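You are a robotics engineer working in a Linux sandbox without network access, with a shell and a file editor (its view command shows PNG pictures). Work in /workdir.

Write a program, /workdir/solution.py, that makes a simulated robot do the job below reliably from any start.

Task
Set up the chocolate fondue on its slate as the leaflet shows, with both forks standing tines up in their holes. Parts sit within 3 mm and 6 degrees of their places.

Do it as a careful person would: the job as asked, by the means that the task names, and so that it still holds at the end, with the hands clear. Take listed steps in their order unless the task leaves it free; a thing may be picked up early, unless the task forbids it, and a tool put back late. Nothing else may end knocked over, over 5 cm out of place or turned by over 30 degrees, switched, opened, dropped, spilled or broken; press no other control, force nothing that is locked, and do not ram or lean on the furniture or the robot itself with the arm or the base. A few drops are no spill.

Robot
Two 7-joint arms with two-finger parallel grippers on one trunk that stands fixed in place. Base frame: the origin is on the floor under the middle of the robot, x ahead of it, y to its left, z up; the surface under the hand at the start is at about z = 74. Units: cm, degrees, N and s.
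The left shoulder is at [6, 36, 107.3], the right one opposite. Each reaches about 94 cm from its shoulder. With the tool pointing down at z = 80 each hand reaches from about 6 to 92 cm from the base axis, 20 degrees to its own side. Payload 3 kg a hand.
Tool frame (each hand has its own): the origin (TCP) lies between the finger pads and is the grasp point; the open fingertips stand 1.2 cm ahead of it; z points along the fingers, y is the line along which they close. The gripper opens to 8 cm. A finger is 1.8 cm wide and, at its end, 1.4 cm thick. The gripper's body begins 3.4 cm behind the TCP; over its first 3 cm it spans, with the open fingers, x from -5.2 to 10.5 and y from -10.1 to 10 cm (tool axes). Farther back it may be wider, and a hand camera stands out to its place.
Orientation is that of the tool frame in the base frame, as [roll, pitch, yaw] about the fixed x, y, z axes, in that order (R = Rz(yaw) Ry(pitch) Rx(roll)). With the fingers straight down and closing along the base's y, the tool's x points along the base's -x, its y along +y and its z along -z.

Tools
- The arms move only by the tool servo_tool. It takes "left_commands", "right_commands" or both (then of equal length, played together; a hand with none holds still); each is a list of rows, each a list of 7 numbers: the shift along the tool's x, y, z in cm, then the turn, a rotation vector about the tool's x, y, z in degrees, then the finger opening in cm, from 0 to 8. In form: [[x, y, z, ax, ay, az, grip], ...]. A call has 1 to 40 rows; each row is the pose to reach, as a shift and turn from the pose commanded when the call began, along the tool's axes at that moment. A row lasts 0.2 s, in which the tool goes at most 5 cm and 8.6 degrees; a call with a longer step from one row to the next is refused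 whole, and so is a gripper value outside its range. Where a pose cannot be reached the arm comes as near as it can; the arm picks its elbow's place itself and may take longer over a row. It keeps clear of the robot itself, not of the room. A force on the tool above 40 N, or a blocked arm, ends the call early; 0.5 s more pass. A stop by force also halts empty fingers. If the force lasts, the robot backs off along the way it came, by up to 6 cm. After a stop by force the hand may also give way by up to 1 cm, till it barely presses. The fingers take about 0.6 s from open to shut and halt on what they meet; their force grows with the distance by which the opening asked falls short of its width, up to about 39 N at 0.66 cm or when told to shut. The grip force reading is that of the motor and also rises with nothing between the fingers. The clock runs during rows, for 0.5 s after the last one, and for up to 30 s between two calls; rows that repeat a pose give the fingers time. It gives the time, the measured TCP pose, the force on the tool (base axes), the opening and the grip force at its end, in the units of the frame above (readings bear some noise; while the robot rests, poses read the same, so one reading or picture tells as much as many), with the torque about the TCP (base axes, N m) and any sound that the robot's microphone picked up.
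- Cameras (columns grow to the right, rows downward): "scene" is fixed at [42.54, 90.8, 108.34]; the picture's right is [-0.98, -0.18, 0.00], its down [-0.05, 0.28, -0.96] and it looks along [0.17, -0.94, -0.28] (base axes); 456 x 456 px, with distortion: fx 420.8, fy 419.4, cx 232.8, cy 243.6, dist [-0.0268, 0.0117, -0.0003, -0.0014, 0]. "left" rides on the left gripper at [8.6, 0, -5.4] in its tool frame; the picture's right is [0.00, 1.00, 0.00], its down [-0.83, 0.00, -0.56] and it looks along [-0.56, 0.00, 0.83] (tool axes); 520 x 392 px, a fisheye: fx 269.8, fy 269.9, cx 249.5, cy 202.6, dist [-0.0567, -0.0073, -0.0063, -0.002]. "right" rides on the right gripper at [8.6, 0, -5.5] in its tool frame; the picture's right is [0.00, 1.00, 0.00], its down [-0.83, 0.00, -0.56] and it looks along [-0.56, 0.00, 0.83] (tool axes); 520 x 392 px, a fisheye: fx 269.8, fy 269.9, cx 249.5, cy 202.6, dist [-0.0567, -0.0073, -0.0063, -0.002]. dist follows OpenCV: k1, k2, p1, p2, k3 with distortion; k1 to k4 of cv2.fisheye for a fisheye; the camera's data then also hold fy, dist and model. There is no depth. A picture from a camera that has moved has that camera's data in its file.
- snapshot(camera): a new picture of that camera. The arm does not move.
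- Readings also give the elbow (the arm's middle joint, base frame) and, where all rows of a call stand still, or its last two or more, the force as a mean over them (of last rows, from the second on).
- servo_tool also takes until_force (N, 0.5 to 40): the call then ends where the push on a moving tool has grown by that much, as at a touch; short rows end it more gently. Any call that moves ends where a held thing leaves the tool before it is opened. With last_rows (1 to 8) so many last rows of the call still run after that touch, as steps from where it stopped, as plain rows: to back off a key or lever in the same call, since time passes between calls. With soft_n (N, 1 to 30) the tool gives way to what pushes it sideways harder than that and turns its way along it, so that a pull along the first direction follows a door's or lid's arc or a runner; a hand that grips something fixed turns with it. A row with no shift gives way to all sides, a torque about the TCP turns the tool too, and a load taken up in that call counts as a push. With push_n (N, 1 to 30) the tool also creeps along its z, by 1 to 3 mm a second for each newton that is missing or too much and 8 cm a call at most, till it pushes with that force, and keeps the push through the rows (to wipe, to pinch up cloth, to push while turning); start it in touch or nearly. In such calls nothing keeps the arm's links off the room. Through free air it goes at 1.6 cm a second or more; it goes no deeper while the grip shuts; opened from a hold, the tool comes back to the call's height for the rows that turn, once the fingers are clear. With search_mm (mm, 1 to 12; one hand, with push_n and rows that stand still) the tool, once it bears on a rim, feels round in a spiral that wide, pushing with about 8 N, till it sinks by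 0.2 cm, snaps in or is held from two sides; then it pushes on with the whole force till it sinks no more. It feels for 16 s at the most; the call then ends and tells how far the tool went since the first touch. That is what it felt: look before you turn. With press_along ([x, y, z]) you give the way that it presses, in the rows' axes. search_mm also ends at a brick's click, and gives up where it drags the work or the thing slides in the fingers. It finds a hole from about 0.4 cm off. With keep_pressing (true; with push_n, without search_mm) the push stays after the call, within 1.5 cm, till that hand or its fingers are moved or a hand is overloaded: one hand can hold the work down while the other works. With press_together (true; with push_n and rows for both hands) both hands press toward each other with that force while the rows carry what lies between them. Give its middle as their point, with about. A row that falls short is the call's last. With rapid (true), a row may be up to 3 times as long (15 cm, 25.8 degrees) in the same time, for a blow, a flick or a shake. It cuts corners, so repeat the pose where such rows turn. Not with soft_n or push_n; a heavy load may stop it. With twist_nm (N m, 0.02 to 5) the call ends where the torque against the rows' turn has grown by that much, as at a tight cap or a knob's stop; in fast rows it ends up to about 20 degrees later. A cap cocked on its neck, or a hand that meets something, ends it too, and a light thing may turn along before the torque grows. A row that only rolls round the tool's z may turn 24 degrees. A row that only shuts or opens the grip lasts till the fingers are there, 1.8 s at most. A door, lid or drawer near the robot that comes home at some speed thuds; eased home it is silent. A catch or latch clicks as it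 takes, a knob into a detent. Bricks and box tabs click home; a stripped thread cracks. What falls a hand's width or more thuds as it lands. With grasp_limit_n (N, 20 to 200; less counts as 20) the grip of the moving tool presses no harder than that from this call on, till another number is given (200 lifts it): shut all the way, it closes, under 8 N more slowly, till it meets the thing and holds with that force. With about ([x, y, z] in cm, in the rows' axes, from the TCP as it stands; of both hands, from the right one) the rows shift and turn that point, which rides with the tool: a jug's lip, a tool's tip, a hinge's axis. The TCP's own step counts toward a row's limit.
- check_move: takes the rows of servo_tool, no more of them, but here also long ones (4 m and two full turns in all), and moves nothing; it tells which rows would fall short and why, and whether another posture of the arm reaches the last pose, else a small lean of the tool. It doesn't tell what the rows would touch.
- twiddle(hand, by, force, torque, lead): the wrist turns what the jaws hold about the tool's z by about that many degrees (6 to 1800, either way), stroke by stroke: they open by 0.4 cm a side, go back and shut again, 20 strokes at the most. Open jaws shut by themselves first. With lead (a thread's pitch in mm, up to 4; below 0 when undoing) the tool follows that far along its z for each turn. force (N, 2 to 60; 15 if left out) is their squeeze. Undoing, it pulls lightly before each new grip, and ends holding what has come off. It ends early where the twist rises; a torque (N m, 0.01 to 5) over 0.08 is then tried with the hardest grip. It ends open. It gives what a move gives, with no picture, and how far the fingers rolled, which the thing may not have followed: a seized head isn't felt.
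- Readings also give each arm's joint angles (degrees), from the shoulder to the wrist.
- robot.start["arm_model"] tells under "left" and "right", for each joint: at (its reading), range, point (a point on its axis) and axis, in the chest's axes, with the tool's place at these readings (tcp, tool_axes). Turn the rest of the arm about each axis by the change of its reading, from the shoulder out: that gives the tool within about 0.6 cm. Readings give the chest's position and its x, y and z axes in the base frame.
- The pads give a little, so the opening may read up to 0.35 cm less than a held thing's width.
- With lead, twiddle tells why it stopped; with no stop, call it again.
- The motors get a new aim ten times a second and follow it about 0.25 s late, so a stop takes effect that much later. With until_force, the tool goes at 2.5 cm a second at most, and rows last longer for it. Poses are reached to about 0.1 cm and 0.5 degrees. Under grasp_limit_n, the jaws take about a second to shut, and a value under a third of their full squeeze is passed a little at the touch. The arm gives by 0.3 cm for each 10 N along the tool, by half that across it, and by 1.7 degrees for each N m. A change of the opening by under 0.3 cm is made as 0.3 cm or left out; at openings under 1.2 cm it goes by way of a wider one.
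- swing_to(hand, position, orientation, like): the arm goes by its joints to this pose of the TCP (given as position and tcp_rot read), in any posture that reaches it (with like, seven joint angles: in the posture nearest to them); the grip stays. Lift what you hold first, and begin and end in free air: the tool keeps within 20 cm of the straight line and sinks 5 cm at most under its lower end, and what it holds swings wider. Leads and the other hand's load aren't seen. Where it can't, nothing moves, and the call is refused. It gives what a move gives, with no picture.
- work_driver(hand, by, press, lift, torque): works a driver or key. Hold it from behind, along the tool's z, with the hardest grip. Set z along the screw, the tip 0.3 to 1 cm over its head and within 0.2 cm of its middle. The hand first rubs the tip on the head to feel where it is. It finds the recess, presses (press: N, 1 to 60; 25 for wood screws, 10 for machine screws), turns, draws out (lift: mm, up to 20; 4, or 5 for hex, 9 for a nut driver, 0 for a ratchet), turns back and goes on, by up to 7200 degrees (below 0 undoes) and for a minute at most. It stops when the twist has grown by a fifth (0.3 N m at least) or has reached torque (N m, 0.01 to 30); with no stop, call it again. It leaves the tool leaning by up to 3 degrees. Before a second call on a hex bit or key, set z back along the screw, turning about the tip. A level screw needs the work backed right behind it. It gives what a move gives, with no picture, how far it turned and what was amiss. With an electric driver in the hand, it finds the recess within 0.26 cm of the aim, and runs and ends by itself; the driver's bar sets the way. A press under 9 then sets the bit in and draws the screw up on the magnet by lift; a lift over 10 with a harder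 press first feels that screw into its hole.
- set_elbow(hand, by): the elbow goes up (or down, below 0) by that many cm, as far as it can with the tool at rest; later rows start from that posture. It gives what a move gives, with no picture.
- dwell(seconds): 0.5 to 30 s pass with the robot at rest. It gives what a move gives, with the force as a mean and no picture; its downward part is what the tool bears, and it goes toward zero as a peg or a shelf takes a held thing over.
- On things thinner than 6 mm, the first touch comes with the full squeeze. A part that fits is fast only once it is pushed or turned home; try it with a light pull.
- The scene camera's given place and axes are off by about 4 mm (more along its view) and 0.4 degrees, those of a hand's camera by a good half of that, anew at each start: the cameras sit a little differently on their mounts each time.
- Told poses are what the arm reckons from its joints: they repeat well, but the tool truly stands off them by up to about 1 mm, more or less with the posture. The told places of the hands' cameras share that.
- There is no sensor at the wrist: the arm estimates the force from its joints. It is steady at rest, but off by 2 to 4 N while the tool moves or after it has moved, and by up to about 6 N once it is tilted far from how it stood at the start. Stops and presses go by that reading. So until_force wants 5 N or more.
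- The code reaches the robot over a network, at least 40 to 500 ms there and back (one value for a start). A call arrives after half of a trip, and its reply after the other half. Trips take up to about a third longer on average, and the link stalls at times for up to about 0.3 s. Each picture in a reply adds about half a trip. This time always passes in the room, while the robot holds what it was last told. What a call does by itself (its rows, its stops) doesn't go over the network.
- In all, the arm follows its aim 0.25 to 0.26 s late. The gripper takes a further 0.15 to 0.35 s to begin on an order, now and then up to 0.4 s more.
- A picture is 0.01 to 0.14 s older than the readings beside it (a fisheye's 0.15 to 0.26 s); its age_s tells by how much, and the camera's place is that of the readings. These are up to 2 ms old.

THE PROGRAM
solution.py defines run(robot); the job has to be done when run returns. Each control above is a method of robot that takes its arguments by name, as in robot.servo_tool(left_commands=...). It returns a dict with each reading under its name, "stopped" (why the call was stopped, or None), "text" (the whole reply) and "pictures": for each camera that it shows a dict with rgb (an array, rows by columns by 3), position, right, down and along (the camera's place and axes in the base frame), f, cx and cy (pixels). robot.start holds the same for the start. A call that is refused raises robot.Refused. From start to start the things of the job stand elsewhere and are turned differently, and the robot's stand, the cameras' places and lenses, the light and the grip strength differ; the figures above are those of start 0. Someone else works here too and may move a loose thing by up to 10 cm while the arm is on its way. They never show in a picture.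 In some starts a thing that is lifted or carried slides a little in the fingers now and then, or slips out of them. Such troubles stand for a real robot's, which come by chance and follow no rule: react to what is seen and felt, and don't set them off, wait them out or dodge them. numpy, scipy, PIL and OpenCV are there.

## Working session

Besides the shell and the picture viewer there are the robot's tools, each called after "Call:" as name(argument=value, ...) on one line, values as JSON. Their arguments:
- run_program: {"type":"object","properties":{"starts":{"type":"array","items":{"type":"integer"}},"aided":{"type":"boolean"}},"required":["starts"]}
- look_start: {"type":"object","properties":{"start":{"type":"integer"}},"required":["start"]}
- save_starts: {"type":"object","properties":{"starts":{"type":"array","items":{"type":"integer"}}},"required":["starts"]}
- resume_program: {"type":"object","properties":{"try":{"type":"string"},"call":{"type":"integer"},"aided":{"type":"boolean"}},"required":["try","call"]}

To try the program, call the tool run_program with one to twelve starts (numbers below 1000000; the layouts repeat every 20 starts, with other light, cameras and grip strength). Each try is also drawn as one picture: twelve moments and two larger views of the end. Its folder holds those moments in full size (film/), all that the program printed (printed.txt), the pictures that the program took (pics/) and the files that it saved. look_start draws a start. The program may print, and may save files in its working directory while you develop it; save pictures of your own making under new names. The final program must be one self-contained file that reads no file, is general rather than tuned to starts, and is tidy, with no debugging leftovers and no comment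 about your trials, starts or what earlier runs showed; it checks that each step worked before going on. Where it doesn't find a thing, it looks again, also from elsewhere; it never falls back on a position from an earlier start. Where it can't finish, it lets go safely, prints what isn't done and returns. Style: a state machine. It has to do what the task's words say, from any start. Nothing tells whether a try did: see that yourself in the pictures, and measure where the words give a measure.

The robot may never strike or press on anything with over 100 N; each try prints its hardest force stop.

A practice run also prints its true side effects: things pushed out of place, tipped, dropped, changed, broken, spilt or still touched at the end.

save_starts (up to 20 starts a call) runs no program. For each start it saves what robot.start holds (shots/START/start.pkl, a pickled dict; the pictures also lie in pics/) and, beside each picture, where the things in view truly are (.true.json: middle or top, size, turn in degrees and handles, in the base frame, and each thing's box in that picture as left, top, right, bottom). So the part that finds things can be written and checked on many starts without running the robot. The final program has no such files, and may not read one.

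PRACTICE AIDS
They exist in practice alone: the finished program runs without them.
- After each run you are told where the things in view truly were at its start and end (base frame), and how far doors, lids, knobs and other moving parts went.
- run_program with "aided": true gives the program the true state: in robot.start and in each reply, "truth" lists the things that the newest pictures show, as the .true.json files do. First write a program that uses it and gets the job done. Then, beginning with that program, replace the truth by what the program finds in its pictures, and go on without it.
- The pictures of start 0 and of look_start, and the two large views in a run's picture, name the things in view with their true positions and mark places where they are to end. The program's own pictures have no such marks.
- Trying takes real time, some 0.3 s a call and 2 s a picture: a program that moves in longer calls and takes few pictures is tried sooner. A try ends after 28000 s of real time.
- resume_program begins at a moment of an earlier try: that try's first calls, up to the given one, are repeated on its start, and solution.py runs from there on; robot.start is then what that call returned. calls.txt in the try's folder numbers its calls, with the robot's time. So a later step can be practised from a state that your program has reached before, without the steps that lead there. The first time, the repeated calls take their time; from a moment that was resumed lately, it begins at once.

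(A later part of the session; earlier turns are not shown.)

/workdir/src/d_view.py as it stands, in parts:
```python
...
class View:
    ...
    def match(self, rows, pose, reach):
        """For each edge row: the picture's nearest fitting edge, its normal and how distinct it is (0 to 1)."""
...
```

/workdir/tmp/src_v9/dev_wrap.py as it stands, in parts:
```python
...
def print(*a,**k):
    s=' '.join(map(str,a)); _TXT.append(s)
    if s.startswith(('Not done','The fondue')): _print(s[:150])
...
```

```bash
cd /workdir && cat src/f_job.py src/dev_wrap.py src/dev_truth.py
```

```text
# ---------------------------------------------------------------------------------------------- the job

RING_SEAT = SLATE_HEIGHT + LEG_LENGTH - 2 * PEG_LENGTH


@dataclass
class Thing:
    """A thing and its pose, kept relative to what it rides on: the holder, the slate, an arm or nothing."""
    kind: str
    base: object = None
    offset: np.ndarray = None
    lost: bool = False

    __eq__, __hash__ = object.__eq__, object.__hash__

    @property
    def known(self):
        return not self.lost and getattr(self.base, "known", True)

    @property
    def pose(self):
        return self.base.pose @ self.offset if self.base else self.offset

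    def put(self, pose, base=None):
        self.base, self.offset, self.lost = base, inverse(base.pose) @ pose if base else pose, False


@dataclass
class Step:
    """A step of the leaflet: a kind of part, its seat on the slate, how deep it sinks in, and the part once there."""
    name: str
    kind: str
    seat: np.ndarray
    sink: float
    part: Thing = None


def leaflet():
    return [Step("candle", "candle", upright(WARMER, SLATE_HEIGHT - RECESS_DEPTH), RECESS_DEPTH),
            *[Step(f"leg {n}", "leg", upright(hole, SLATE_HEIGHT - PEG_LENGTH), PEG_LENGTH)
              for n, hole in enumerate(LEG_HOLES, 1)],
            Step("ring", "ring", upright(WARMER, RING_SEAT), PEG_LENGTH),
            Step("pot", "pot", upright(WARMER, RING_SEAT + RING_HEIGHT - POT_FOOT), POT_FOOT),
            *[Step(f"fork {n}", "fork", upright(hole, SLATE_HEIGHT - FORK_SINK), FORK_SINK)
              for n, hole in enumerate(FORK_HOLES, 1)]]


class State(Enum):
    LOOK_AROUND = auto()
    CALIBRATE = auto()
    CHOOSE = auto()
    SIGHT = auto()
    APPROACH = auto()
    GRASP = auto()
    LIFT = auto()
    CARRY = auto()
    ALIGN = auto()
    INSERT = auto()
    RELEASE = auto()
    CHECK = auto()
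    RECOVER = auto()
    GIVE_UP = auto()
    PARK = auto()
    END = auto()


LOOKOUTS = [("left", (50, 20, 110), 0), ("right", (50, -16, 110), 0), ("left", (66, 14, 108), 0),
            ("right", (66, -14, 108), 0), ("left", (62, 28, 104), -50), ("right", (48, 0, 104), 50)]
MERIT = {"slate": 1.1, "holder": 1.3, "ring": 1.0, "pot": 0.8, "candle": 1.35}
HELD_WIDTH = {"candle": 3.7, "leg": 1.35, "ring": 2.77, "pot": 0.55, "fork": 0.2}
HOVER = {"candle": 2.8, "leg": 4.5, "ring": 2.4, "pot": 3.4, "fork": 4.6}
NEARBY = level_offsets(0.9, 4.5)
SLIDES = np.array([frame((0, 0, -drop)) for drop in np.arange(-0.5, 2.6, 0.05)])
IN_HAND = {"candle": (0.06, 0.05, 0.03, 1.0, 1.0, 0), "leg": (0.08, 0.08, 0.03, 0.5, 0.4, 0),
           "ring": (0.1, 0.07, 0.1, 1.5, 1.0, 2.0), "pot": (0.1, 0.07, 0.12, 1.5, 0.7, 3.0),
           "fork": (0.08, 0.1, 0.03, 0.7, 0.4, 0)}
AS_SEEN = (0.5, 0.5, 0.05, 0.1, 0.1, 3.0)
NUDGES = [(0, 0), (0, 0), (0.1, 0), (-0.1, 0), (0, 0.1), (0, -0.1), (0, 0), (0.18, 0), (-0.18, 0)]
MOST_VISITS = 14


class Job:
    """The state machine. Each state is the method of its name, and returns the next state."""

    def __init__(self, robot):
        self.arms = {hand: Arm(robot, hand) for hand in SIDE}
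        self.things = [Thing(kind, lost=True) for kind in ("slate", "holder", "pot", "ring", "candle")]
        self.slate, self.holder = self.things[:2]
        self.things += [Thing("leg", self.holder, upright(slot, HOLDER_HEIGHT - PEG_LENGTH)) for slot in LEG_SLOTS]
        self.things += [Thing("fork", self.holder, upright(slot, HOLDER_HEIGHT - FORK_SINK)) for slot in FORK_SLOTS]
        self.steps = leaflet()
        self.clutter = np.zeros((0, 4))
        self.arm = self.arms["left"]
        self.step = self.part = self.plan = self.source = self.hold = None
        self.misses = 0
        self.trouble = ""

    def run(self):
        state, visits = State.LOOK_AROUND, Counter()
        while state is not State.END:
            visits[state, self.step and self.step.name] += 1
            if max(visits.values()) > MOST_VISITS:
                visits.clear()
                state = State.GIVE_UP
            try:
                state = getattr(self, state.name.lower())()
            except Setback as setback:
                self.trouble = str(setback)
                state = {State.GIVE_UP: State.PARK, State.PARK: State.END}.get(state, State.RECOVER)
        undone = [step.name for step in self.steps if not step.part]
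        print(f"Not done: {', '.join(undone)} ({self.trouble})." if undone else "The fondue is set up.")

    # ------------------------------------------------------------------------------------------ what is where

    @property
    def holding(self):
        return self.part is not None and self.part.base is self.arm

    @property
    def gripped(self):
        """Whether the fingers stand as far apart as the part is thick."""
        return abs(self.arm.width - HELD_WIDTH[self.part.kind]) < (0.12 if self.part.kind == "fork" else 0.3)

    @property
    def seat(self):
        return self.slate.pose @ self.step.seat @ upright((0, 0), 0, self.plan.spin)

    @staticmethod
    def lose(thing):
        thing.lost = True
        raise Setback(f"the {thing.kind} isn't where it was")

    def placed(self, *but):
        """Kind and pose of the things whose place is known."""
        return [(thing.kind, thing.pose) for thing in self.things if thing.known and thing not in but]

    def obstacles(self, *but):
        return np.vstack([self.clutter, *[body(*thing) for thing in self.placed(*but)]])

    def group(self, thing):
        """The outline pieces of a thing and of what rides on it, and the other things, which may hide them."""
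        riders = [other for other in self.things if other.base is thing]
        return [(thing.kind, np.eye(4))] + [(r.kind, r.offset) for r in riders], self.placed(thing, *riders)

    def relocate(self, view, thing):
        """Measures a thing on the table anew, near its last place or else anywhere. Tells whether it was seen."""
        pieces, others = self.group(thing)
        found = fit([view], pieces, thing.pose, ON_TABLE, others, NEARBY)
        if not found.holds(0.5, 25):
            found, merit = find(TableMap(view), pieces, others)
            if merit < MERIT[thing.kind]:
                return False
        thing.put(best_turn(view, thing.kind, found.pose, others))
        return True

    def measure_slate(self, view):
        """Measures the slate closely near its last place, and tells whether it was seen there."""
        pieces, others = [("slate", np.eye(4))], self.placed(self.slate)
        found = fit([view], pieces, self.slate.pose, AS_SEEN, others)
        if not found.holds(0.7, 40):
            found = max(found, fit([view], pieces, self.slate.pose, AS_SEEN, others, NEARBY), key=lambda f: f.support)
        if found.holds(0.5, 40):
            self.slate.put(upright(found.pose[:2, 3], TABLE, yaw_of(found.pose)))
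        return found.holds(0.5, 40)

    def measure_hold(self, view):
        """Measures how the part sits in the fingers, where it may have slid down, and tells whether it was seen."""
        tool, kind, others = self.arm.pose, self.part.kind, self.placed(self.part)
        held = tool @ self.hold
        pivot = upright(held[:2, 3], tool[2, 3], tool_angles(tool)[0])
        pieces = [(kind, inverse(pivot) @ held)]
        found = fit([view], pieces, pivot, IN_HAND[kind], others)
        slid = fit([view], pieces, pivot, np.add(IN_HAND[kind], (0, 0, 0.3, 0, 0, 0)), others, SLIDES)
        has_slid = slid.support > found.support + 0.1 and abs(slid.pose[2, 3] - pivot[2, 3]) > 0.2
        found = slid if has_slid else found
        if found.holds(0.4):
            self.part.put(found.pose @ pieces[0][1], self.arm)
            if has_slid:
                self.hold = self.part.offset
        return found.holds(0.4)

    # ------------------------------------------------------------------------------------------ getting about

    def travel(self, arm, target):
        """Takes a hand, with the part if it holds one, to the target on a way that is clear of all known things."""
        if self.holding and arm is self.arm:
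            load = body(self.part.kind, self.part.offset)
            way, pace = route(arm.hand, arm.aim, target, arm.width, self.obstacles(self.part), load), 0.7
        else:
            way, pace = route(arm.hand, arm.aim, target, max(arm.opening, arm.width), self.obstacles()), 1.0
        if way is None:
            raise Setback("no clear way")
        if way:
            arm.move(*way, step=4.0 * pace, angle_step=8.0 * pace)

    def withdraw(self, arm):
        rest = tool_pose((40, 35 * SIDE[arm.hand], 108))
        if apart(arm.aim, rest) > 1:
            self.travel(arm, rest)

    def take_turn(self, hand):
        """Gets the other arm out of the way of the one that is to work."""
        for arm in self.arms.values():
            if arm.hand != hand:
                self.withdraw(arm)
        self.arm = self.arms[hand]

    def first_free(self, poses):
        """The first of the tool poses that the working arm can take with room to spare, or None."""
        obstacles = self.obstacles()
        return next((pose for pose in poses
                     if burden(self.arm.hand, pose, self.arm.opening, obstacles, least=2.0, ample=2.1) < 3), None)

    # ------------------------------------------------------------------------------------------ the states

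    def look_around(self):
        """Finds all that stands on the table, from further lookouts for as long as something is missing."""
        loose = [thing for thing in self.things if thing.lost]
        merits, maps = dict.fromkeys(loose, 0.0), []
        for hand, position, yaw in LOOKOUTS:
            arm = self.arms[hand]
            if len(maps) >= 2:
                self.withdraw(self.arms[next(other for other in SIDE if other != hand)])
            self.travel(arm, tool_pose(position, yaw))
            maps.append(TableMap(arm.look()))
            for thing in loose:
                found, merit = find(maps[-1], self.group(thing)[0], [])
                if merit > max(merits[thing], MERIT[thing.kind]):
                    merits[thing] = merit
                    thing.put(found.pose)
            missing = [thing.kind for thing in loose if not merits[thing]]
            if len(maps) >= 2 and not missing:
                break
        if missing:
            self.trouble = "not found: " + ", ".join(missing)
            return State.GIVE_UP
        if not len(self.clutter):
            self.clutter = np.vstack([clutter(table_map, self.placed()) for table_map in maps[:2]])
        return State.CALIBRATE

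    def calibrate(self):
        """Finds how each hand's camera sits on its mount, by looking at the slate under three turns of the wrist."""
        for hand in ("right", "left"):
            if self.arms[hand].mount is not None:
                continue
            self.take_turn(hand)
            toward = unit((shoulder(hand) - self.slate.pose[:3, 3]) * (1, 1, 0))
            views = []
            for yaw in (-70, 0, 70):
                pose = self.first_free(tool_pose(self.slate.pose[:3, 3] + back * toward + UP * rise, yaw - 25 * SIDE[hand])
                                       for back in (4, 8, 12, 16, 20) for rise in (21, 25))
                if pose is not None:
                    self.travel(self.arm, pose)
                    views.append(self.arm.look())
            result = calibrate(views, self.slate.pose, self.placed(self.slate))
            if result is None:
                self.trouble, self.slate.lost = "the slate isn't seen clearly", True
                return State.LOOK_AROUND
            self.arm.mount, self.slate.offset = result
        return State.CHOOSE

    def choose(self):
        """Picks the leaflet's next step, and the part, hand and grasp for it."""
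        self.step = next((step for step in self.steps if not step.part), None)
        if self.step is None:
            return State.PARK
        kind, seat, used = self.step.kind, self.slate.pose @ self.step.seat, [step.part for step in self.steps]
        hand_costs = {hand: 0.0 if arm is self.arm else 0.7 for hand, arm in self.arms.items()}
        plans = {part: best_plan(kind, part.pose, seat, self.obstacles(part), hand_costs)
                 for part in self.things if part.kind == kind and part not in used}
        plans = {part: plan for part, plan in plans.items() if plan}
        if not plans:
            self.trouble = f"no hand can get at the {kind}"
            return State.GIVE_UP
        self.part = min(plans, key=lambda part: plans[part].cost)
        self.plan = plans[self.part]
        self.take_turn(self.plan.hand)
        self.arm.opening = JAWS[kind]
        return State.SIGHT if kind in ("ring", "pot") else State.APPROACH

    def sight(self):
        """Measures the slate from above the seat beforehand, since the ring or the pot will hide much of it."""
        self.travel(self.arm, shifted(self.seat @ self.plan.grasp, UP * 4))
        if not self.measure_slate(self.arm.look()):
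            self.lose(self.slate)
        return State.APPROACH

    def approach(self):
        """Comes down onto the part in stages and looks at it at each, since it may be moved meanwhile."""
        arm, anchor = self.arm, self.part.base or self.part
        pick, hover = self.part.pose @ self.plan.grasp, HOVER[self.part.kind]
        high = self.first_free(at_height(pick, z) for z in np.arange(CRUISE, pick[2, 3] + hover + 3, -3))
        rises = [hover, 0.0] if high is None else [high[2, 3] - pick[2, 3], hover, 0.0]
        self.travel(arm, shifted(pick, UP * rises[0]))
        for rise in rises:
            if rise < rises[0]:
                target = shifted(self.part.pose @ self.plan.grasp, UP * rise)
                arm.move(at_height(target, arm.aim[2, 3] - 0.5), target, step=0.8, until_force=7)
            if not self.relocate(arm.look(), anchor):
                self.lose(anchor)
            distance, angle = gap_between(pick, self.part.pose @ self.plan.grasp)
            if distance > (1.5 if rise else 0.4) or angle > 10:
                raise Setback(f"the {anchor.kind} has moved")
            pick = self.part.pose @ self.plan.grasp
        return State.GRASP

    def grasp(self):
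        arm, part = self.arm, self.part
        arm.settle(part.pose @ self.plan.grasp)
        arm.grip(0.0, grasp_limit_n=20 if part.kind == "candle" else 200)
        if not self.gripped:
            raise Setback(f"the fingers missed the {part.kind}")
        self.source = Thing(part.kind, part.base, part.offset)
        in_hand = inverse(arm.pose) @ part.pose
        self.hold = shifted(in_hand, (0, -(in_hand @ self.plan.grasp)[1, 3], 0))
        part.base, part.offset = arm, self.hold
        self.misses = 0
        return State.LIFT

    def lift(self):
        self.arm.move(shifted(self.arm.aim, UP * 2.6), step=1.0)
        self.measure_hold(self.arm.look())
        if not self.gripped:
            raise Setback(f"the {self.part.kind} has slipped out")
        return State.CARRY

    def above_seat(self, gap):
        """The tool pose that holds the part upright at the gap above the mouth of its seat."""
        return shifted(self.seat, UP * (self.step.sink + gap)) @ inverse(self.part.offset)

    def carry(self):
        self.travel(self.arm, self.above_seat(1.5))
        return State.ALIGN

    def align(self):
        """Measures the part in the fingers and the slate in the same picture, and lines the two up."""
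        for _ in range(3):
            view = self.arm.look()
            if not self.measure_hold(view):
                raise Setback(f"the {self.part.kind} isn't seen in the fingers")
            if not self.measure_slate(view):
                if self.relocate(view, self.slate):
                    return State.CARRY
                raise Setback("the slate isn't where it was")
            distance, angle = gap_between(self.arm.pose, self.above_seat(0.6))
            if distance < 0.3 and angle < 1.5:
                break
            self.arm.move(self.above_seat(0.6), step=0.6, angle_step=2.0)
        return State.INSERT

    def insert(self):
        """Lowers the part till it bears, and presses on if it stands high. If it still does, lifts it for another try."""
        arm = self.arm
        heading = turn((0, 0, tool_angles(arm.aim)[0]))
        target = shifted(self.above_seat(0.25), heading @ (*NUDGES[self.misses], 0))
        arm.move(target, step=0.3)
        arm.settle(target)
        for force in (6, 15):
            touched = arm.lower(self.part.pose[2, 3] - self.seat[2, 3] + 0.9, force)
            if not self.gripped:
                raise Setback(f"the {self.part.kind} has slipped out")
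            if touched and self.part.pose[2, 3] - self.seat[2, 3] < 0.5 * self.step.sink:
                return State.RELEASE
        arm.move(self.above_seat(0.6), step=0.6)
        self.misses += 1
        if self.misses < len(NUDGES):
            return State.ALIGN
        self.trouble = f"the {self.part.kind} doesn't go into its seat"
        return State.GIVE_UP

    def release(self):
        self.part.put(self.seat, self.slate)
        self.arm.grip(JAWS[self.part.kind] - 0.6)
        self.arm.move(shifted(self.arm.aim, UP * 4), step=1.5)
        return State.CHECK

    def check(self):
        view = self.arm.look()
        self.measure_slate(view)
        found = fit([view], [(self.part.kind, np.eye(4))], self.seat, (0.2, 0.2, 0.2, 2, 2, 3), self.placed(self.part))
        if not found.holds(0.5):
            self.lose(self.part)
        self.step.part = self.part
        return State.CHOOSE

    def recover(self):
        arm = self.arm
        if self.holding and self.gripped:
            arm.move(shifted(arm.aim, UP * 2))
            return State.CARRY
        if self.holding:
            self.part.put(self.part.pose)
            self.part.lost = True
            arm.look()
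        arm.grip(JAWS[self.part.kind] if self.part else 8.0)
        arm.move(at_height(arm.aim, max(arm.aim[2, 3], min(arm.aim[2, 3] + 8, CRUISE))), step=2.0)
        if self.part and self.part.lost and self.part.kind in ("leg", "fork"):
            arm.look()
            self.travel(arm, at_height(arm.aim, 104))
            arm.look()
            return State.GIVE_UP
        return State.LOOK_AROUND if any(thing.lost for thing in self.things) else State.CHOOSE

    def give_up(self):
        if self.holding:
            self.travel(self.arm, shifted(self.source.pose, UP * 2) @ inverse(self.part.offset))
            self.arm.lower(2.6)
            self.arm.grip(JAWS[self.part.kind])
            self.part.put(self.part.pose)
        return State.PARK

    def park(self):
        self.withdraw(self.arm)
        for arm in self.arms.values():
            self.withdraw(arm)
        return State.END


def run(robot):
    Job(robot).run()


# ---- dev logging
import pickle,time,traceback
_print=print; _TXT=[]
def print(*a,**k):
    s=' '.join(map(str,a)); _TXT.append(s)
    if s.startswith(('Not done','The fondue')): _print(s[:150])
_LOG=[]; _J=[None]; _ST=['']; _TR=[None]
def _pv(P): return np.r_[P[:3,3],Rotation.from_matrix(P[:3,:3]).as_rotvec(degrees=True)]
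class _R:
    def __init__(s,r): s.r=r; s.start=r.start; s.Refused=r.Refused
    def snapshot(s,**k):
        r=s.r.snapshot(**k); j=_J[0]; a=j.arms.get(k['camera']); _TR[0]=r.get('truth')
        _LOG.append(dict(tag=_ST[0],t=a and a.reply['t'],hand=k['camera'],pic=r['pictures'][k['camera']],truth=r.get('truth'),pose=a and a.pose,width=a and a.width,mount=a and a.mount,kind=j.part.kind if j.part else '',
            world=[(t.kind,t.pose if t.known else None,type(t.base).__name__ if isinstance(t.base,Arm) else t.base and t.base.kind) for t in j.things],part=j.things.index(j.part) if j.part else None,hold=j.hold,grasp=j.plan and j.plan.grasp))
        return r
    def __getattr__(s,n):
        def f(**k):
            r=getattr(s.r,n)(**k)
            if r.get('stopped') and 'as much as was asked' not in r['stopped']: print('    STOP',r['stopped'])
            snd=[l for l in r['text'].split('\n') if 'sound' in l.lower() or 'heard' in l.lower()]
            if snd: print('    SOUND',snd)
            return r
        return f
_fit=fit
def fit(views,pieces,guess,freedom=ON_TABLE,others=(),offsets=None):
    f=_fit(views,pieces,guess,freedom,others,offsets)
    import sys
    who=sys._getframe(1).f_code.co_name
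    if who not in('find','calibrate','best_turn'): print(f'    [{len(_LOG)-1}] {who} {pieces[0][0]}{"*" if offsets is not None else ""} s{f.support:.2f}/{f.seen}',_pv(inverse(guess)@f.pose))
    return f
_find=find
def find(m,pieces,others,*a,**k):
    f,mer=_find(m,pieces,others,*a,**k); print(f'    [{len(_LOG)-1}] find {pieces[0][0]} m{mer:.2f}',*((f'{f.support:.2f}/{f.seen}',f.pose[:3,3],round(yaw_of(f.pose))) if f else ())); return f,mer
def _wrap(name):
    m=getattr(Job,name)
    def g(j):
        _ST[0]=name; t0=time.process_time()
        print(f"{name} {j.step.name if j.step else ''} t{j.arm.reply['t']}")
        try: r=m(j)
        except Setback as e: print('    SETBACK',e); raise
        if name=='choose' and j.plan and j.step: print('    plan',j.plan.hand,j.part.pose[:3,3],tool_angles(j.part.pose@j.plan.grasp),tool_angles(j.seat@j.plan.grasp),round(j.plan.cost,1))
        if name=='calibrate': print('    mounts',*[_pv(a.mount) for a in j.arms.values() if a.mount is not None])
        if name=='grasp': print('    width',j.arm.width)
        if name in('check',) and _TR[0]:
            T=_TR[0]['things'] if isinstance(_TR[0],dict) else _TR[0]
            print('    truth',[(t['centre'],t['yaw'],t['tilt'],t['foot_top_z']) for t in T if t['name'].endswith(j.part.kind) and np.linalg.norm(np.array(t['centre'][:2])-j.seat[:2,3])<3.2],j.seat[:3,3])
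        if time.process_time()-t0>5: print('    cpu',round(time.process_time()-t0,1))
        return r
    setattr(Job,name,g)
for _s in State:
    if hasattr(Job,_s.name.lower()): _wrap(_s.name.lower())
_lower=Arm.lower
def _low(a,d,*x,**k):
    j=_J[0]; off=lambda:(j.part.pose[:3,3]-j.seat[:3,3])@turn((0,0,tool_angles(a.aim)[0]))
    b=off(); r=_lower(a,d,*x,**k); print('    lower',r,b,'->',off(),a.reply[a.hand+'_contact_force']); return r
Arm.lower=_low
def run(robot):
    np.set_printoptions(precision=2,suppress=True,linewidth=200)
    j=_J[0]=Job(_R(robot))
    try: j.run()
    except Exception: traceback.print_exc(); raise
    finally: pickle.dump(_LOG,open('log.pkl','wb')); open('dev.txt','w').write('\n'.join(_TXT)+'\n')
def true_world(things):
    w={'leg':[],'fork':[]}
    for t in things:
        k=t['name'].split()[-1]
        if t['name'].split()[0] not in('fondue','warmer','fork'): continue
        P=upright(t['centre'],t['foot_top_z'][0],t['yaw'])
        if k=='pot': P=P@frame((0,2.6,0))
        if k in('leg','fork'): w[k].append(P)
        else: w[k]=P
    return w
```

```bash
cd /workdir && cat dv.py an.py ov.py t9.py; ls; ls runs | tail -30; ls tries 2>/dev/null | tail
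```

```text
import json,pickle,time,os
for f in ['a_base','b_arm','c_plan','d_view','e_find','dev_truth']:
    if os.path.exists(f'src/{f}.py'): exec(open(f'src/{f}.py').read())
np.set_printoptions(precision=2,suppress=True,linewidth=200)
I=np.eye(4)
def V(e,mount=I): return View(e['pic'],e['pose'],e['width'],mount)
def TW(e): t=e['truth']; return true_world(t['things'] if isinstance(t,dict) else t)
def overlay(view,pieces,pose,others=(),size=360,label=''):
    rows=view.visible_edges(pieces,pose,others)
    rows=rows[rows[:,9]>0]
    if len(rows)==0: return np.zeros((size,size,3),np.uint8)
    px,n=view.normals(rows,pose); f,_,d=view.match(rows,pose,2.)
    c=(px.max(0)+px.min(0))/2; sc=size/(np.ptp(px,axis=0).max()+24)
    M=np.array([[-sc,0,size/2+sc*c[0]],[0,-sc,size/2+sc*c[1]]])
    im=cv2.warpAffine((255*(view.rgb/255)**.6).astype(np.uint8),M,(size,size),flags=cv2.INTER_CUBIC)[:,:,::-1].copy()
    for p,q,dd,lo in zip(px,f,d,rows[:,10]):
        a=tuple(((M@[*p,1])*16).astype(int).tolist()); ok=dd>.5 and np.linalg.norm(p-q)<.9*lo
        cv2.circle(im,a,20,(0,255,0) if ok else (0,0,255),-1,cv2.LINE_AA,4)
    cv2.putText(im,label,(3,14),0,.45,(255,255,0),1); return im
def sheet(ims,cols,f='tmp/a.png'):
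    ims=list(ims)
    while len(ims)%cols: ims.append(np.zeros_like(ims[0]))
    cv2.imwrite(f,np.vstack([np.hstack(ims[r:r+cols]) for r in range(0,len(ims),cols)]))
def pv(P): 
    return np.r_[P[:3,3],Rotation.from_matrix(P[:3,:3]).as_rotvec(degrees=True)]

def LD(r):
    import glob
    return pickle.load(open(glob.glob(f'runs/{r[0]:03d}_start{r[1]}')[0]+'/log.pkl','rb'))
def OT(e): return [(a,p) for i,(a,p,_) in enumerate(e['world']) if i!=e['part'] and p is not None]
def crop(v,P,pts,size=(220,560),margin=8,g=.6):
    px=v.project(carry(P,pts)); c=(px.max(0)+px.min(0))/2; sc=min(np.array(size)/(np.ptp(px,axis=0)+margin))
    M=np.array([[-sc,0,size[0]/2+sc*c[0]],[0,-sc,size[1]/2+sc*c[1]]])
    return cv2.warpAffine((255*(v.rgb/255)**g).astype(np.uint8),M,size,flags=cv2.INTER_CUBIC)[:,:,::-1].copy(),M
def dots(im,M,px,col=(0,255,0)):
    for p in px: cv2.circle(im,tuple(((M@[*p,1])*16).astype(int).tolist()),16,col,-1,cv2.LINE_AA,4)
import sys,glob,re
exec(open('dv.py').read())
def TT(e): t=e['truth']; return (t['things'] if isinstance(t,dict) else t) or []
H={'leg':3.9,'fork':8.1,'candle':.9,'ring':.5,'pot':2.85}
for d in sorted(sum([glob.glob(f'runs/{a}*') for a in sys.argv[1:]],[])):
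    L=pickle.load(open(d+'/log.pkl','rb')); txt=open(d+'/dev.txt').read().split('\n')
    print('==',d,len(L),'pics; lowers',sum('lower' in l for l in txt))
    for i,l in enumerate(txt):
        if any(w in l for w in('SETBACK','STOP','SOUND','cpu','Not done')): print('   ',[x for x in txt[:i] if x[:1]!=' '][-1],'|',l.strip()[:110])
        if l.strip().startswith('lower'):
            v=[float(x) for x in re.findall(r'-?\d+\.\d*',l)]
            if abs(v[5])>.3 or 'False' in l: print('   ',[x for x in txt[:i] if x[:1]!=' '][-1],'|',l.strip())
    if not L[0]['truth']: continue
    last=None
    for k,e in enumerate(L):
        if e['tag'] in('lift','align','insert') :
            if e['tag']=='lift': hold=e['hold']; last=np.zeros(3)
            c=carry(e['pose']@hold,(0,-2.6 if e['kind']=='pot' else 0,H[e['kind']]))
            ts=[t for t in TT(e) if t['name'].endswith(e['kind'])]
            if not ts: continue
            t=min(ts,key=lambda t:np.linalg.norm(t['centre']-c)); dd=(t['centre']-c)@e['pose'][:3,:3]
            if np.linalg.norm(dd-last)>.25: print(f"    [{k}] {e['tag']} {e['kind']} true offset in tool",dd,'tilt',t['tilt'],'w',e['width']); last=dd
exec(open('dv.py').read()); exec(open('src/f_job.py').read())
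import sys
ims=[]
for a in sys.argv[1:]:
    r,s,k,*m=a.split(':'); e=LD((int(r),int(s)))[int(k)]; v=V(e,I if e['mount'] is None else e['mount'])
    if m and m[0]=='raw':
        im=(255*(e['pic']['rgb']/255)**.6).astype(np.uint8)[::-1,::-1,::-1]; im=cv2.resize(im,(520,392)); im=np.vstack([im,np.zeros((128,520,3),np.uint8)]); cv2.putText(im,a+' '+e['tag'],(3,410),0,.5,(255,255,0),1); ims.append(im); continue
    P=e['world'][e['part']][1]; ims.append(overlay(v,[(e['kind'],I)],P,OT(e),520,a+' '+e['tag']))
sheet(ims,3)
exec(open('dv.py').read())
HP=[('holder',I)]+[('leg',upright(s,1.7)) for s in LEG_SLOTS]+[('fork',upright(s,1.2)) for s in FORK_SLOTS]
ims=[]
for i in range(20):
    th={}
    for cam in ['scene','left','right']:
        for t in json.load(open(f'shots/{i}/pics/000_{cam}.true.json'))['things']: th[(t['name'],tuple(t['centre']))]=t
    w=true_world(th.values()); s=pickle.load(open(f'shots/{i}/start.pkl','rb')); out=[]; t=time.time()
    maps=[TableMap(View(s['pictures'][h],tool_pose(s[h+'_position']),8,I)) for h in SIDE]
    for k in ('slate','holder','pot','ring','candle'):
        o=k[:2]
        for m in maps:
            f,mer=find(m,HP if k=='holder' else [(k,I)],[])
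            if f is None: o+=' --'; continue
            d=apart(f.pose,w[k]); a=wrap(yaw_of(f.pose)-yaw_of(w[k]),{'ring':120,'candle':1e-3}.get(k,360))
            o+=f" {mer:.1f}"+(f"[X{d:.0f},{a:.0f}]" if d>1.3 or abs(a)>5 else '')
        out.append(o)
    print(i,' | '.join(out),round(time.time()-t,1))
    if i in(2,8,15,19):
        things=[(k,w[k]) for k in('slate','holder','pot','ring','candle')]+[(k,p) for k in('leg','fork') for p in w[k]]
        for m in maps:
            c=clutter(m,things); P=np.dstack([MAP_X,MAP_Y,np.full(MAP_X.shape,TABLE)]); im=m.view.sample(m.view.project(P)).astype(np.uint8)[:,:,::-1].copy()
            for b in c: cv2.circle(im,(int((b[1]+62)/CELL),int((b[0]-30)/CELL)),1,(255,int((b[2]-74)*9),0),-1)
            ims.append(im[::-1,::-1])
sheet(ims,4)
an.py
build.sh
cam.py
dv.py
lib0.py
mont.py
ov.py
pics
runs
shots
show.py
solution.py
src
start0
t1.py
t10.py
t11.py
t12.py
t13.py
t14.py
t15.py
t16.py
t17.py
t18.py
t19.py
t2.py
t20.py
t21.py
t22.py
t23.py
t24.py
t25.py
t26.py
t27.py
t28.py
t3.py
t4.py
t5.py
t6.py
t7.py
t8.py
t9.py
tmp
tune.py
v.py
002_start1
003_start2
004_start2
005_start2
006_start0
006_start2
007_start2
008_start101
008_start103
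008_start104
008_start105
008_start106
008_start107
008_start108
008_start109
009_start110
009_start111
009_start112
009_start113
009_start114
009_start115
009_start116
009_start117
009_start118
009_start119
009_start120
009_start122
```

View /workdir/start0/pics/000_scene.png

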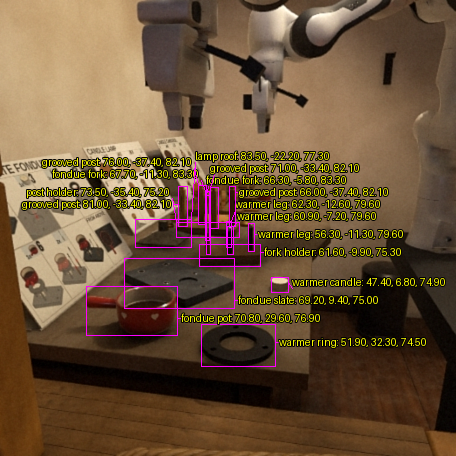

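View /workdir/start0/pics/000_left.png

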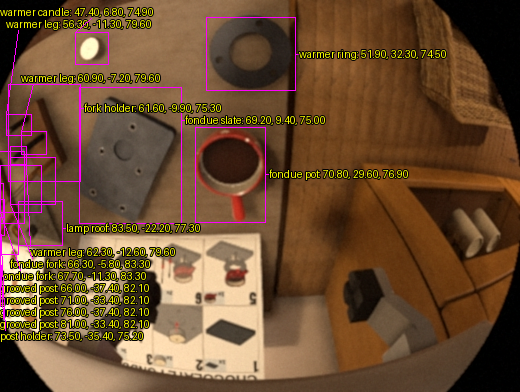

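```bash
cd /workdir && python - <<'P'
import glob,re,numpy as np,collections
np.set_printoptions(precision=2,suppress=True,linewidth=200)
D=collections.defaultdict(list)
for f in glob.glob('runs/009*/dev.txt'):
    for l in open(f):
        m=re.match(r'\s+\[\d+\] check (\w+) s([\d.]+)/(\d+) \[(.*)\]',l)
        if m: D[m[1]].append([float(m[2]),int(m[3])]+[float(x) for x in m[4].split()])
for k,v in D.items():
    v=np.array(v); print(k,len(v),'min',v[:,:2].min(0),'\n   dist',np.sort(np.linalg.norm(v[:,2:5],axis=1))[-5:],'tilt',np.sort(np.linalg.norm(v[:,5:7],axis=1))[-5:],'yaw',np.sort(abs(v[:,7]))[-4:])
P
python an.py 009 | cut -c1-200 | head -90
```

```text
candle 10 min [ 1. 40.] 
   dist [0.08 0.11 0.12 0.16 0.16] tilt [0.43 0.54 0.54 0.6  0.73] yaw [0. 0. 0. 0.]
leg 27 min [ 0.61 51.  ] 
   dist [0.09 0.09 0.09 0.09 0.09] tilt [0.49 0.49 0.53 0.6  0.73] yaw [0. 0. 0. 0.]
ring 8 min [  0.32 132.  ] 
   dist [0.08 0.09 0.09 0.1  0.17] tilt [0.17 0.19 0.37 0.6  1.84] yaw [0.31 1.49 1.86 1.97]
pot 7 min [  0.78 102.  ] 
   dist [0.09 0.1  0.11 0.14 0.15] tilt [0.36 0.36 0.47 0.51 0.97] yaw [0.44 0.54 1.12 1.92]
fork 14 min [ 0.83 42.  ] 
   dist [0.04 0.05 0.05 0.07 0.09] tilt [0.37 0.42 0.43 0.5  0.89] yaw [0. 0. 0. 0.]
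== runs/009_start110 22 pics; lowers 19
    look_around  t0.0 | cpu 5.0
    insert candle t80.6 | lower False [-0.01  0.01  0.87] -> [-0.01  0.04 -0.95] [-1.1, 0.8, -0.4]
    insert candle t80.6 | lower False [-0.01  0.04 -0.95] -> [-0.01  0.04 -0.95] [-1.1, 0.8, -0.4]
    insert candle t93.5 | lower False [-0.02 -0.    0.86] -> [-0.    0.02 -0.96] [0.0, -0.5, -0.8]
    insert candle t93.5 | lower False [-0.    0.02 -0.96] -> [-0.    0.02 -0.96] [0.0, -0.5, -0.8]
    insert candle t100.8 | lower False [0.08 0.04 0.78] -> [ 0.09  0.02 -1.  ] [0.0, 0.3, 0.5]
    insert candle t100.8 | lower False [ 0.09  0.02 -1.  ] -> [ 0.09  0.02 -1.  ] [0.0, 0.3, 0.5]
    insert candle t113.9 | lower False [-0.12 -0.    0.85] -> [-0.1  -0.05 -0.95] [-0.2, -0.1, -0.1]
    insert candle t113.9 | lower False [-0.1  -0.05 -0.95] -> [-0.1  -0.05 -0.95] [-0.2, -0.1, -0.1]
    insert candle t124.1 | lower False [0.02 0.1  0.9 ] -> [-0.02  0.16 -0.92] [-0.5, -1.0, -0.2]
    insert candle t124.1 | lower False [-0.02  0.16 -0.92] -> [-0.02  0.16 -0.92] [-0.5, -1.0, -0.2]
    insert candle t131.4 | lower False [ 0.06 -0.03  0.87] -> [ 0.04 -0.03 -0.85] [-0.4, 1.2, 0.4]
    insert candle t131.4 | lower False [ 0.04 -0.03 -0.85] -> [ 0.08 -0.02 -1.07] [0.5, 0.9, 0.4]
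    insert candle t145.6 | lower False [ 0.02 -0.02  0.87] -> [-0.    0.01 -0.85] [-0.5, -0.4, -0.2]
    insert candle t145.6 | lower False [-0.    0.01 -0.85] -> [ 0.    0.   -1.13] [0.3, 0.1, 0.6]
    insert candle t159.8 | lower False [ 0.15 -0.01  0.85] -> [ 0.16 -0.   -0.9 ] [1.4, 0.2, 0.0]
    insert candle t159.8 | lower False [ 0.16 -0.   -0.9 ] -> [ 0.16  0.   -1.13] [0.4, -0.1, 0.8]
    insert candle t173.8 | lower False [-0.16 -0.03  0.87] -> [-0.16  0.   -0.91] [0.3, 0.2, -1.9]
    insert candle t173.8 | lower False [-0.16  0.   -0.91] -> [-0.16  0.   -0.91] [0.3, 0.2, -1.9]
    give_up candle t184.2 | lower False [-15.59 -14.09   0.64] -> [-15.53 -14.09  -1.93] [0.6, 1.4, -0.2]
    park candle t195.6 | Not done: candle, leg 1, leg 2, leg 3, ring, pot, fork 1, fork 2 (the candle doesn't go into its seat).
== runs/009_start111 65 pics; lowers 8
    insert fork 2 t384.3 | lower True [-0.01  0.06  1.56] -> [ 0.04  0.02 -0.54] [-0.9, -0.2, 0.7]
== runs/009_start112 22 pics; lowers 1
    carry leg 1 t101.6 | STOP stopped in row 13 (left hand): the held thing left the tool; the commanded pose is now the measured one
    carry leg 1 t101.6 | SETBACK stopped in row 13 (left hand): the held thing left the tool; the commanded pose is now the measured on
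    park leg 1 t111.0 | Not done: leg 1, leg 2, leg 3, ring, pot, fork 1, fork 2 (stopped in row 13 (left hand): the held thing left t
== runs/009_start113 72 pics; lowers 8
    look_around  t0.0 | cpu 5.0
    carry ring t241.5 | STOP stopped in row 5 (left hand): the held thing left the tool; the commanded pose is now the measured one
    carry ring t241.5 | SETBACK stopped in row 5 (left hand): the held thing left the tool; the commanded pose is now the measured one
== runs/009_start114 13 pics; lowers 0
    look_around  t0.0 | cpu 5.1
    approach candle t41.3 | SETBACK stopped in row 5 (left hand): the force on the tool changed by as much as was asked (hand on the other
    approach candle t55.2 | SETBACK the candle isn't where it was
    approach candle t74.7 | SETBACK the arm falls short of its aim
    approach candle t89.3 | SETBACK the arm falls short of its aim
    approach candle t94.3 | SETBACK the arm falls short of its aim
    approach candle t99.3 | SETBACK the arm falls short of its aim
    approach candle t104.3 | SETBACK the arm falls short of its aim
    approach candle t109.4 | SETBACK the arm falls short of its aim
    approach candle t114.4 | SETBACK the arm falls short of its aim
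    approach candle t119.4 | SETBACK the arm falls short of its aim
    approach candle t124.4 | SETBACK the arm falls short of its aim
    approach candle t129.4 | SETBACK the arm falls short of its aim
    approach candle t134.5 | SETBACK the arm falls short of its aim
    approach candle t139.5 | SETBACK the arm falls short of its aim
    park candle t144.5 | Not done: candle, leg 1, leg 2, leg 3, ring, pot, fork 1, fork 2 (the arm falls short of its aim).
== runs/009_start115 50 pics; lowers 5
    insert leg 1 t138.2 | lower True [0.12 0.06 1.14] -> [0.07 0.03 0.8 ] [0.5, 2.9, -0.1]
    insert ring t308.3 | STOP stopped in row 1 (right hand): the held thing left the tool; the commanded pose is now the measured one
    insert ring t308.3 | SETBACK stopped in row 1 (right hand): the held thing left the tool; the commanded pose is now the measured on
    park ring t353.0 | Not done: ring, pot, fork 1, fork 2 (not found: ring).
    [41] align ring true offset in tool [-0.14  0.17  0.51] tilt 2 w 2.81
== runs/009_start116 65 pics; lowers 8
    look_around  t0.0 | cpu 5.1
    approach ring t220.9 | SETBACK the arm falls short of its aim
    approach ring t234.5 | SETBACK the arm falls short of its aim
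== runs/009_start117 53 pics; lowers 12
    insert leg 1 t128.7 | lower True [-0.01  0.03  1.09] -> [0.01 0.07 0.75] [-2.0, 1.6, -2.7]
    insert leg 3 t234.6 | lower True [ 0.02 -0.03  1.1 ] -> [ 0.01 -0.01  0.76] [0.4, 3.2, -3.7]
    insert ring t295.7 | lower True [-0.07 -0.02  1.17] -> [-0.01  0.01  0.87] [-1.5, 2.9, -1.2]
    insert ring t295.7 | lower True [-0.01  0.01  0.87] -> [ 0.07 -0.04  0.84] [-1.8, 2.2, -4.4]
    insert ring t312.4 | lower True [-0.04 -0.01  1.17] -> [-0.02  0.03  0.86] [-0.6, 2.7, -1.5]
    insert ring t312.4 | lower True [-0.02  0.03  0.86] -> [ 0.04 -0.04  0.84] [-2.6, 2.6, -3.3]
    insert ring t320.8 | lower True [ 0.14 -0.07  1.13] -> [ 0.14 -0.03  0.56] [0.0, 3.1, -3.8]
    check ring t339.8 | SETBACK the ring isn't where it was
    park ring t380.6 | Not done: ring, pot, fork 1, fork 2 (not found: ring).
== runs/009_start118 65 pics; lowers 11
    look_around  t0.0 | cpu 5.1
    insert leg 2 t154.2 | lower True [0.   0.01 1.14] -> [0.01 0.   0.76] [-1.6, 0.5, -1.4]
    insert fork 1 t356.3 | lower True [0.09 0.05 1.68] -> [0.14 0.06 1.41] [0.8, 2.2, 1.8]
    insert fork 1 t356.3 | lower False [0.14 0.06 1.41] -> [ 0.32 -0.   -0.22] [-1.0, 1.4, 12.2]
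    [57] align fork true offset in tool [-0.11 -0.08 -0.24] tilt 1 w 0.21
== runs/009_start119 66 pics; lowers 9
    look_around  t0.0 | cpu 5.2
    approach candle t43.4 | SETBACK the candle has moved
    insert leg 3 t203.3 | lower True [ 0.05 -0.02  1.19] -> [ 0.04 -0.01  0.83] [-0.6, -1.7, -0.8]
== runs/009_start120 66 pics; lowers 13
    insert candle t67.3 | lower True [0.03 0.08 0.79] -> [0.06 0.05 0.49] [-0.4, 0.8, 0.8]
    insert fork 1 t320.2 | lower True [0.05 0.02 1.69] -> [0.01 0.03 1.28] [-0.5, 0.2, 0.9]
    insert fork 1 t320.2 | lower False [0.01 0.03 1.28] -> [ 0.15  0.04 -0.01] [-2.4, 0.4, 14.7]
    insert fork 2 t365.1 | lower True [0.07 0.05 1.63] -> [0.08 0.02 1.4 ] [0.4, -1.6, -0.1]
    insert fork 2 t365.1 | lower True [0.08 0.02 1.4 ] -> [0.14 0.04 1.36] [0.8, 0.1, 0.3]
    [26] align leg true offset in tool [ 0.25  0.04 -0.01] tilt 0 w 1.4
== runs/009_start122 64 pics; lowers 8
```

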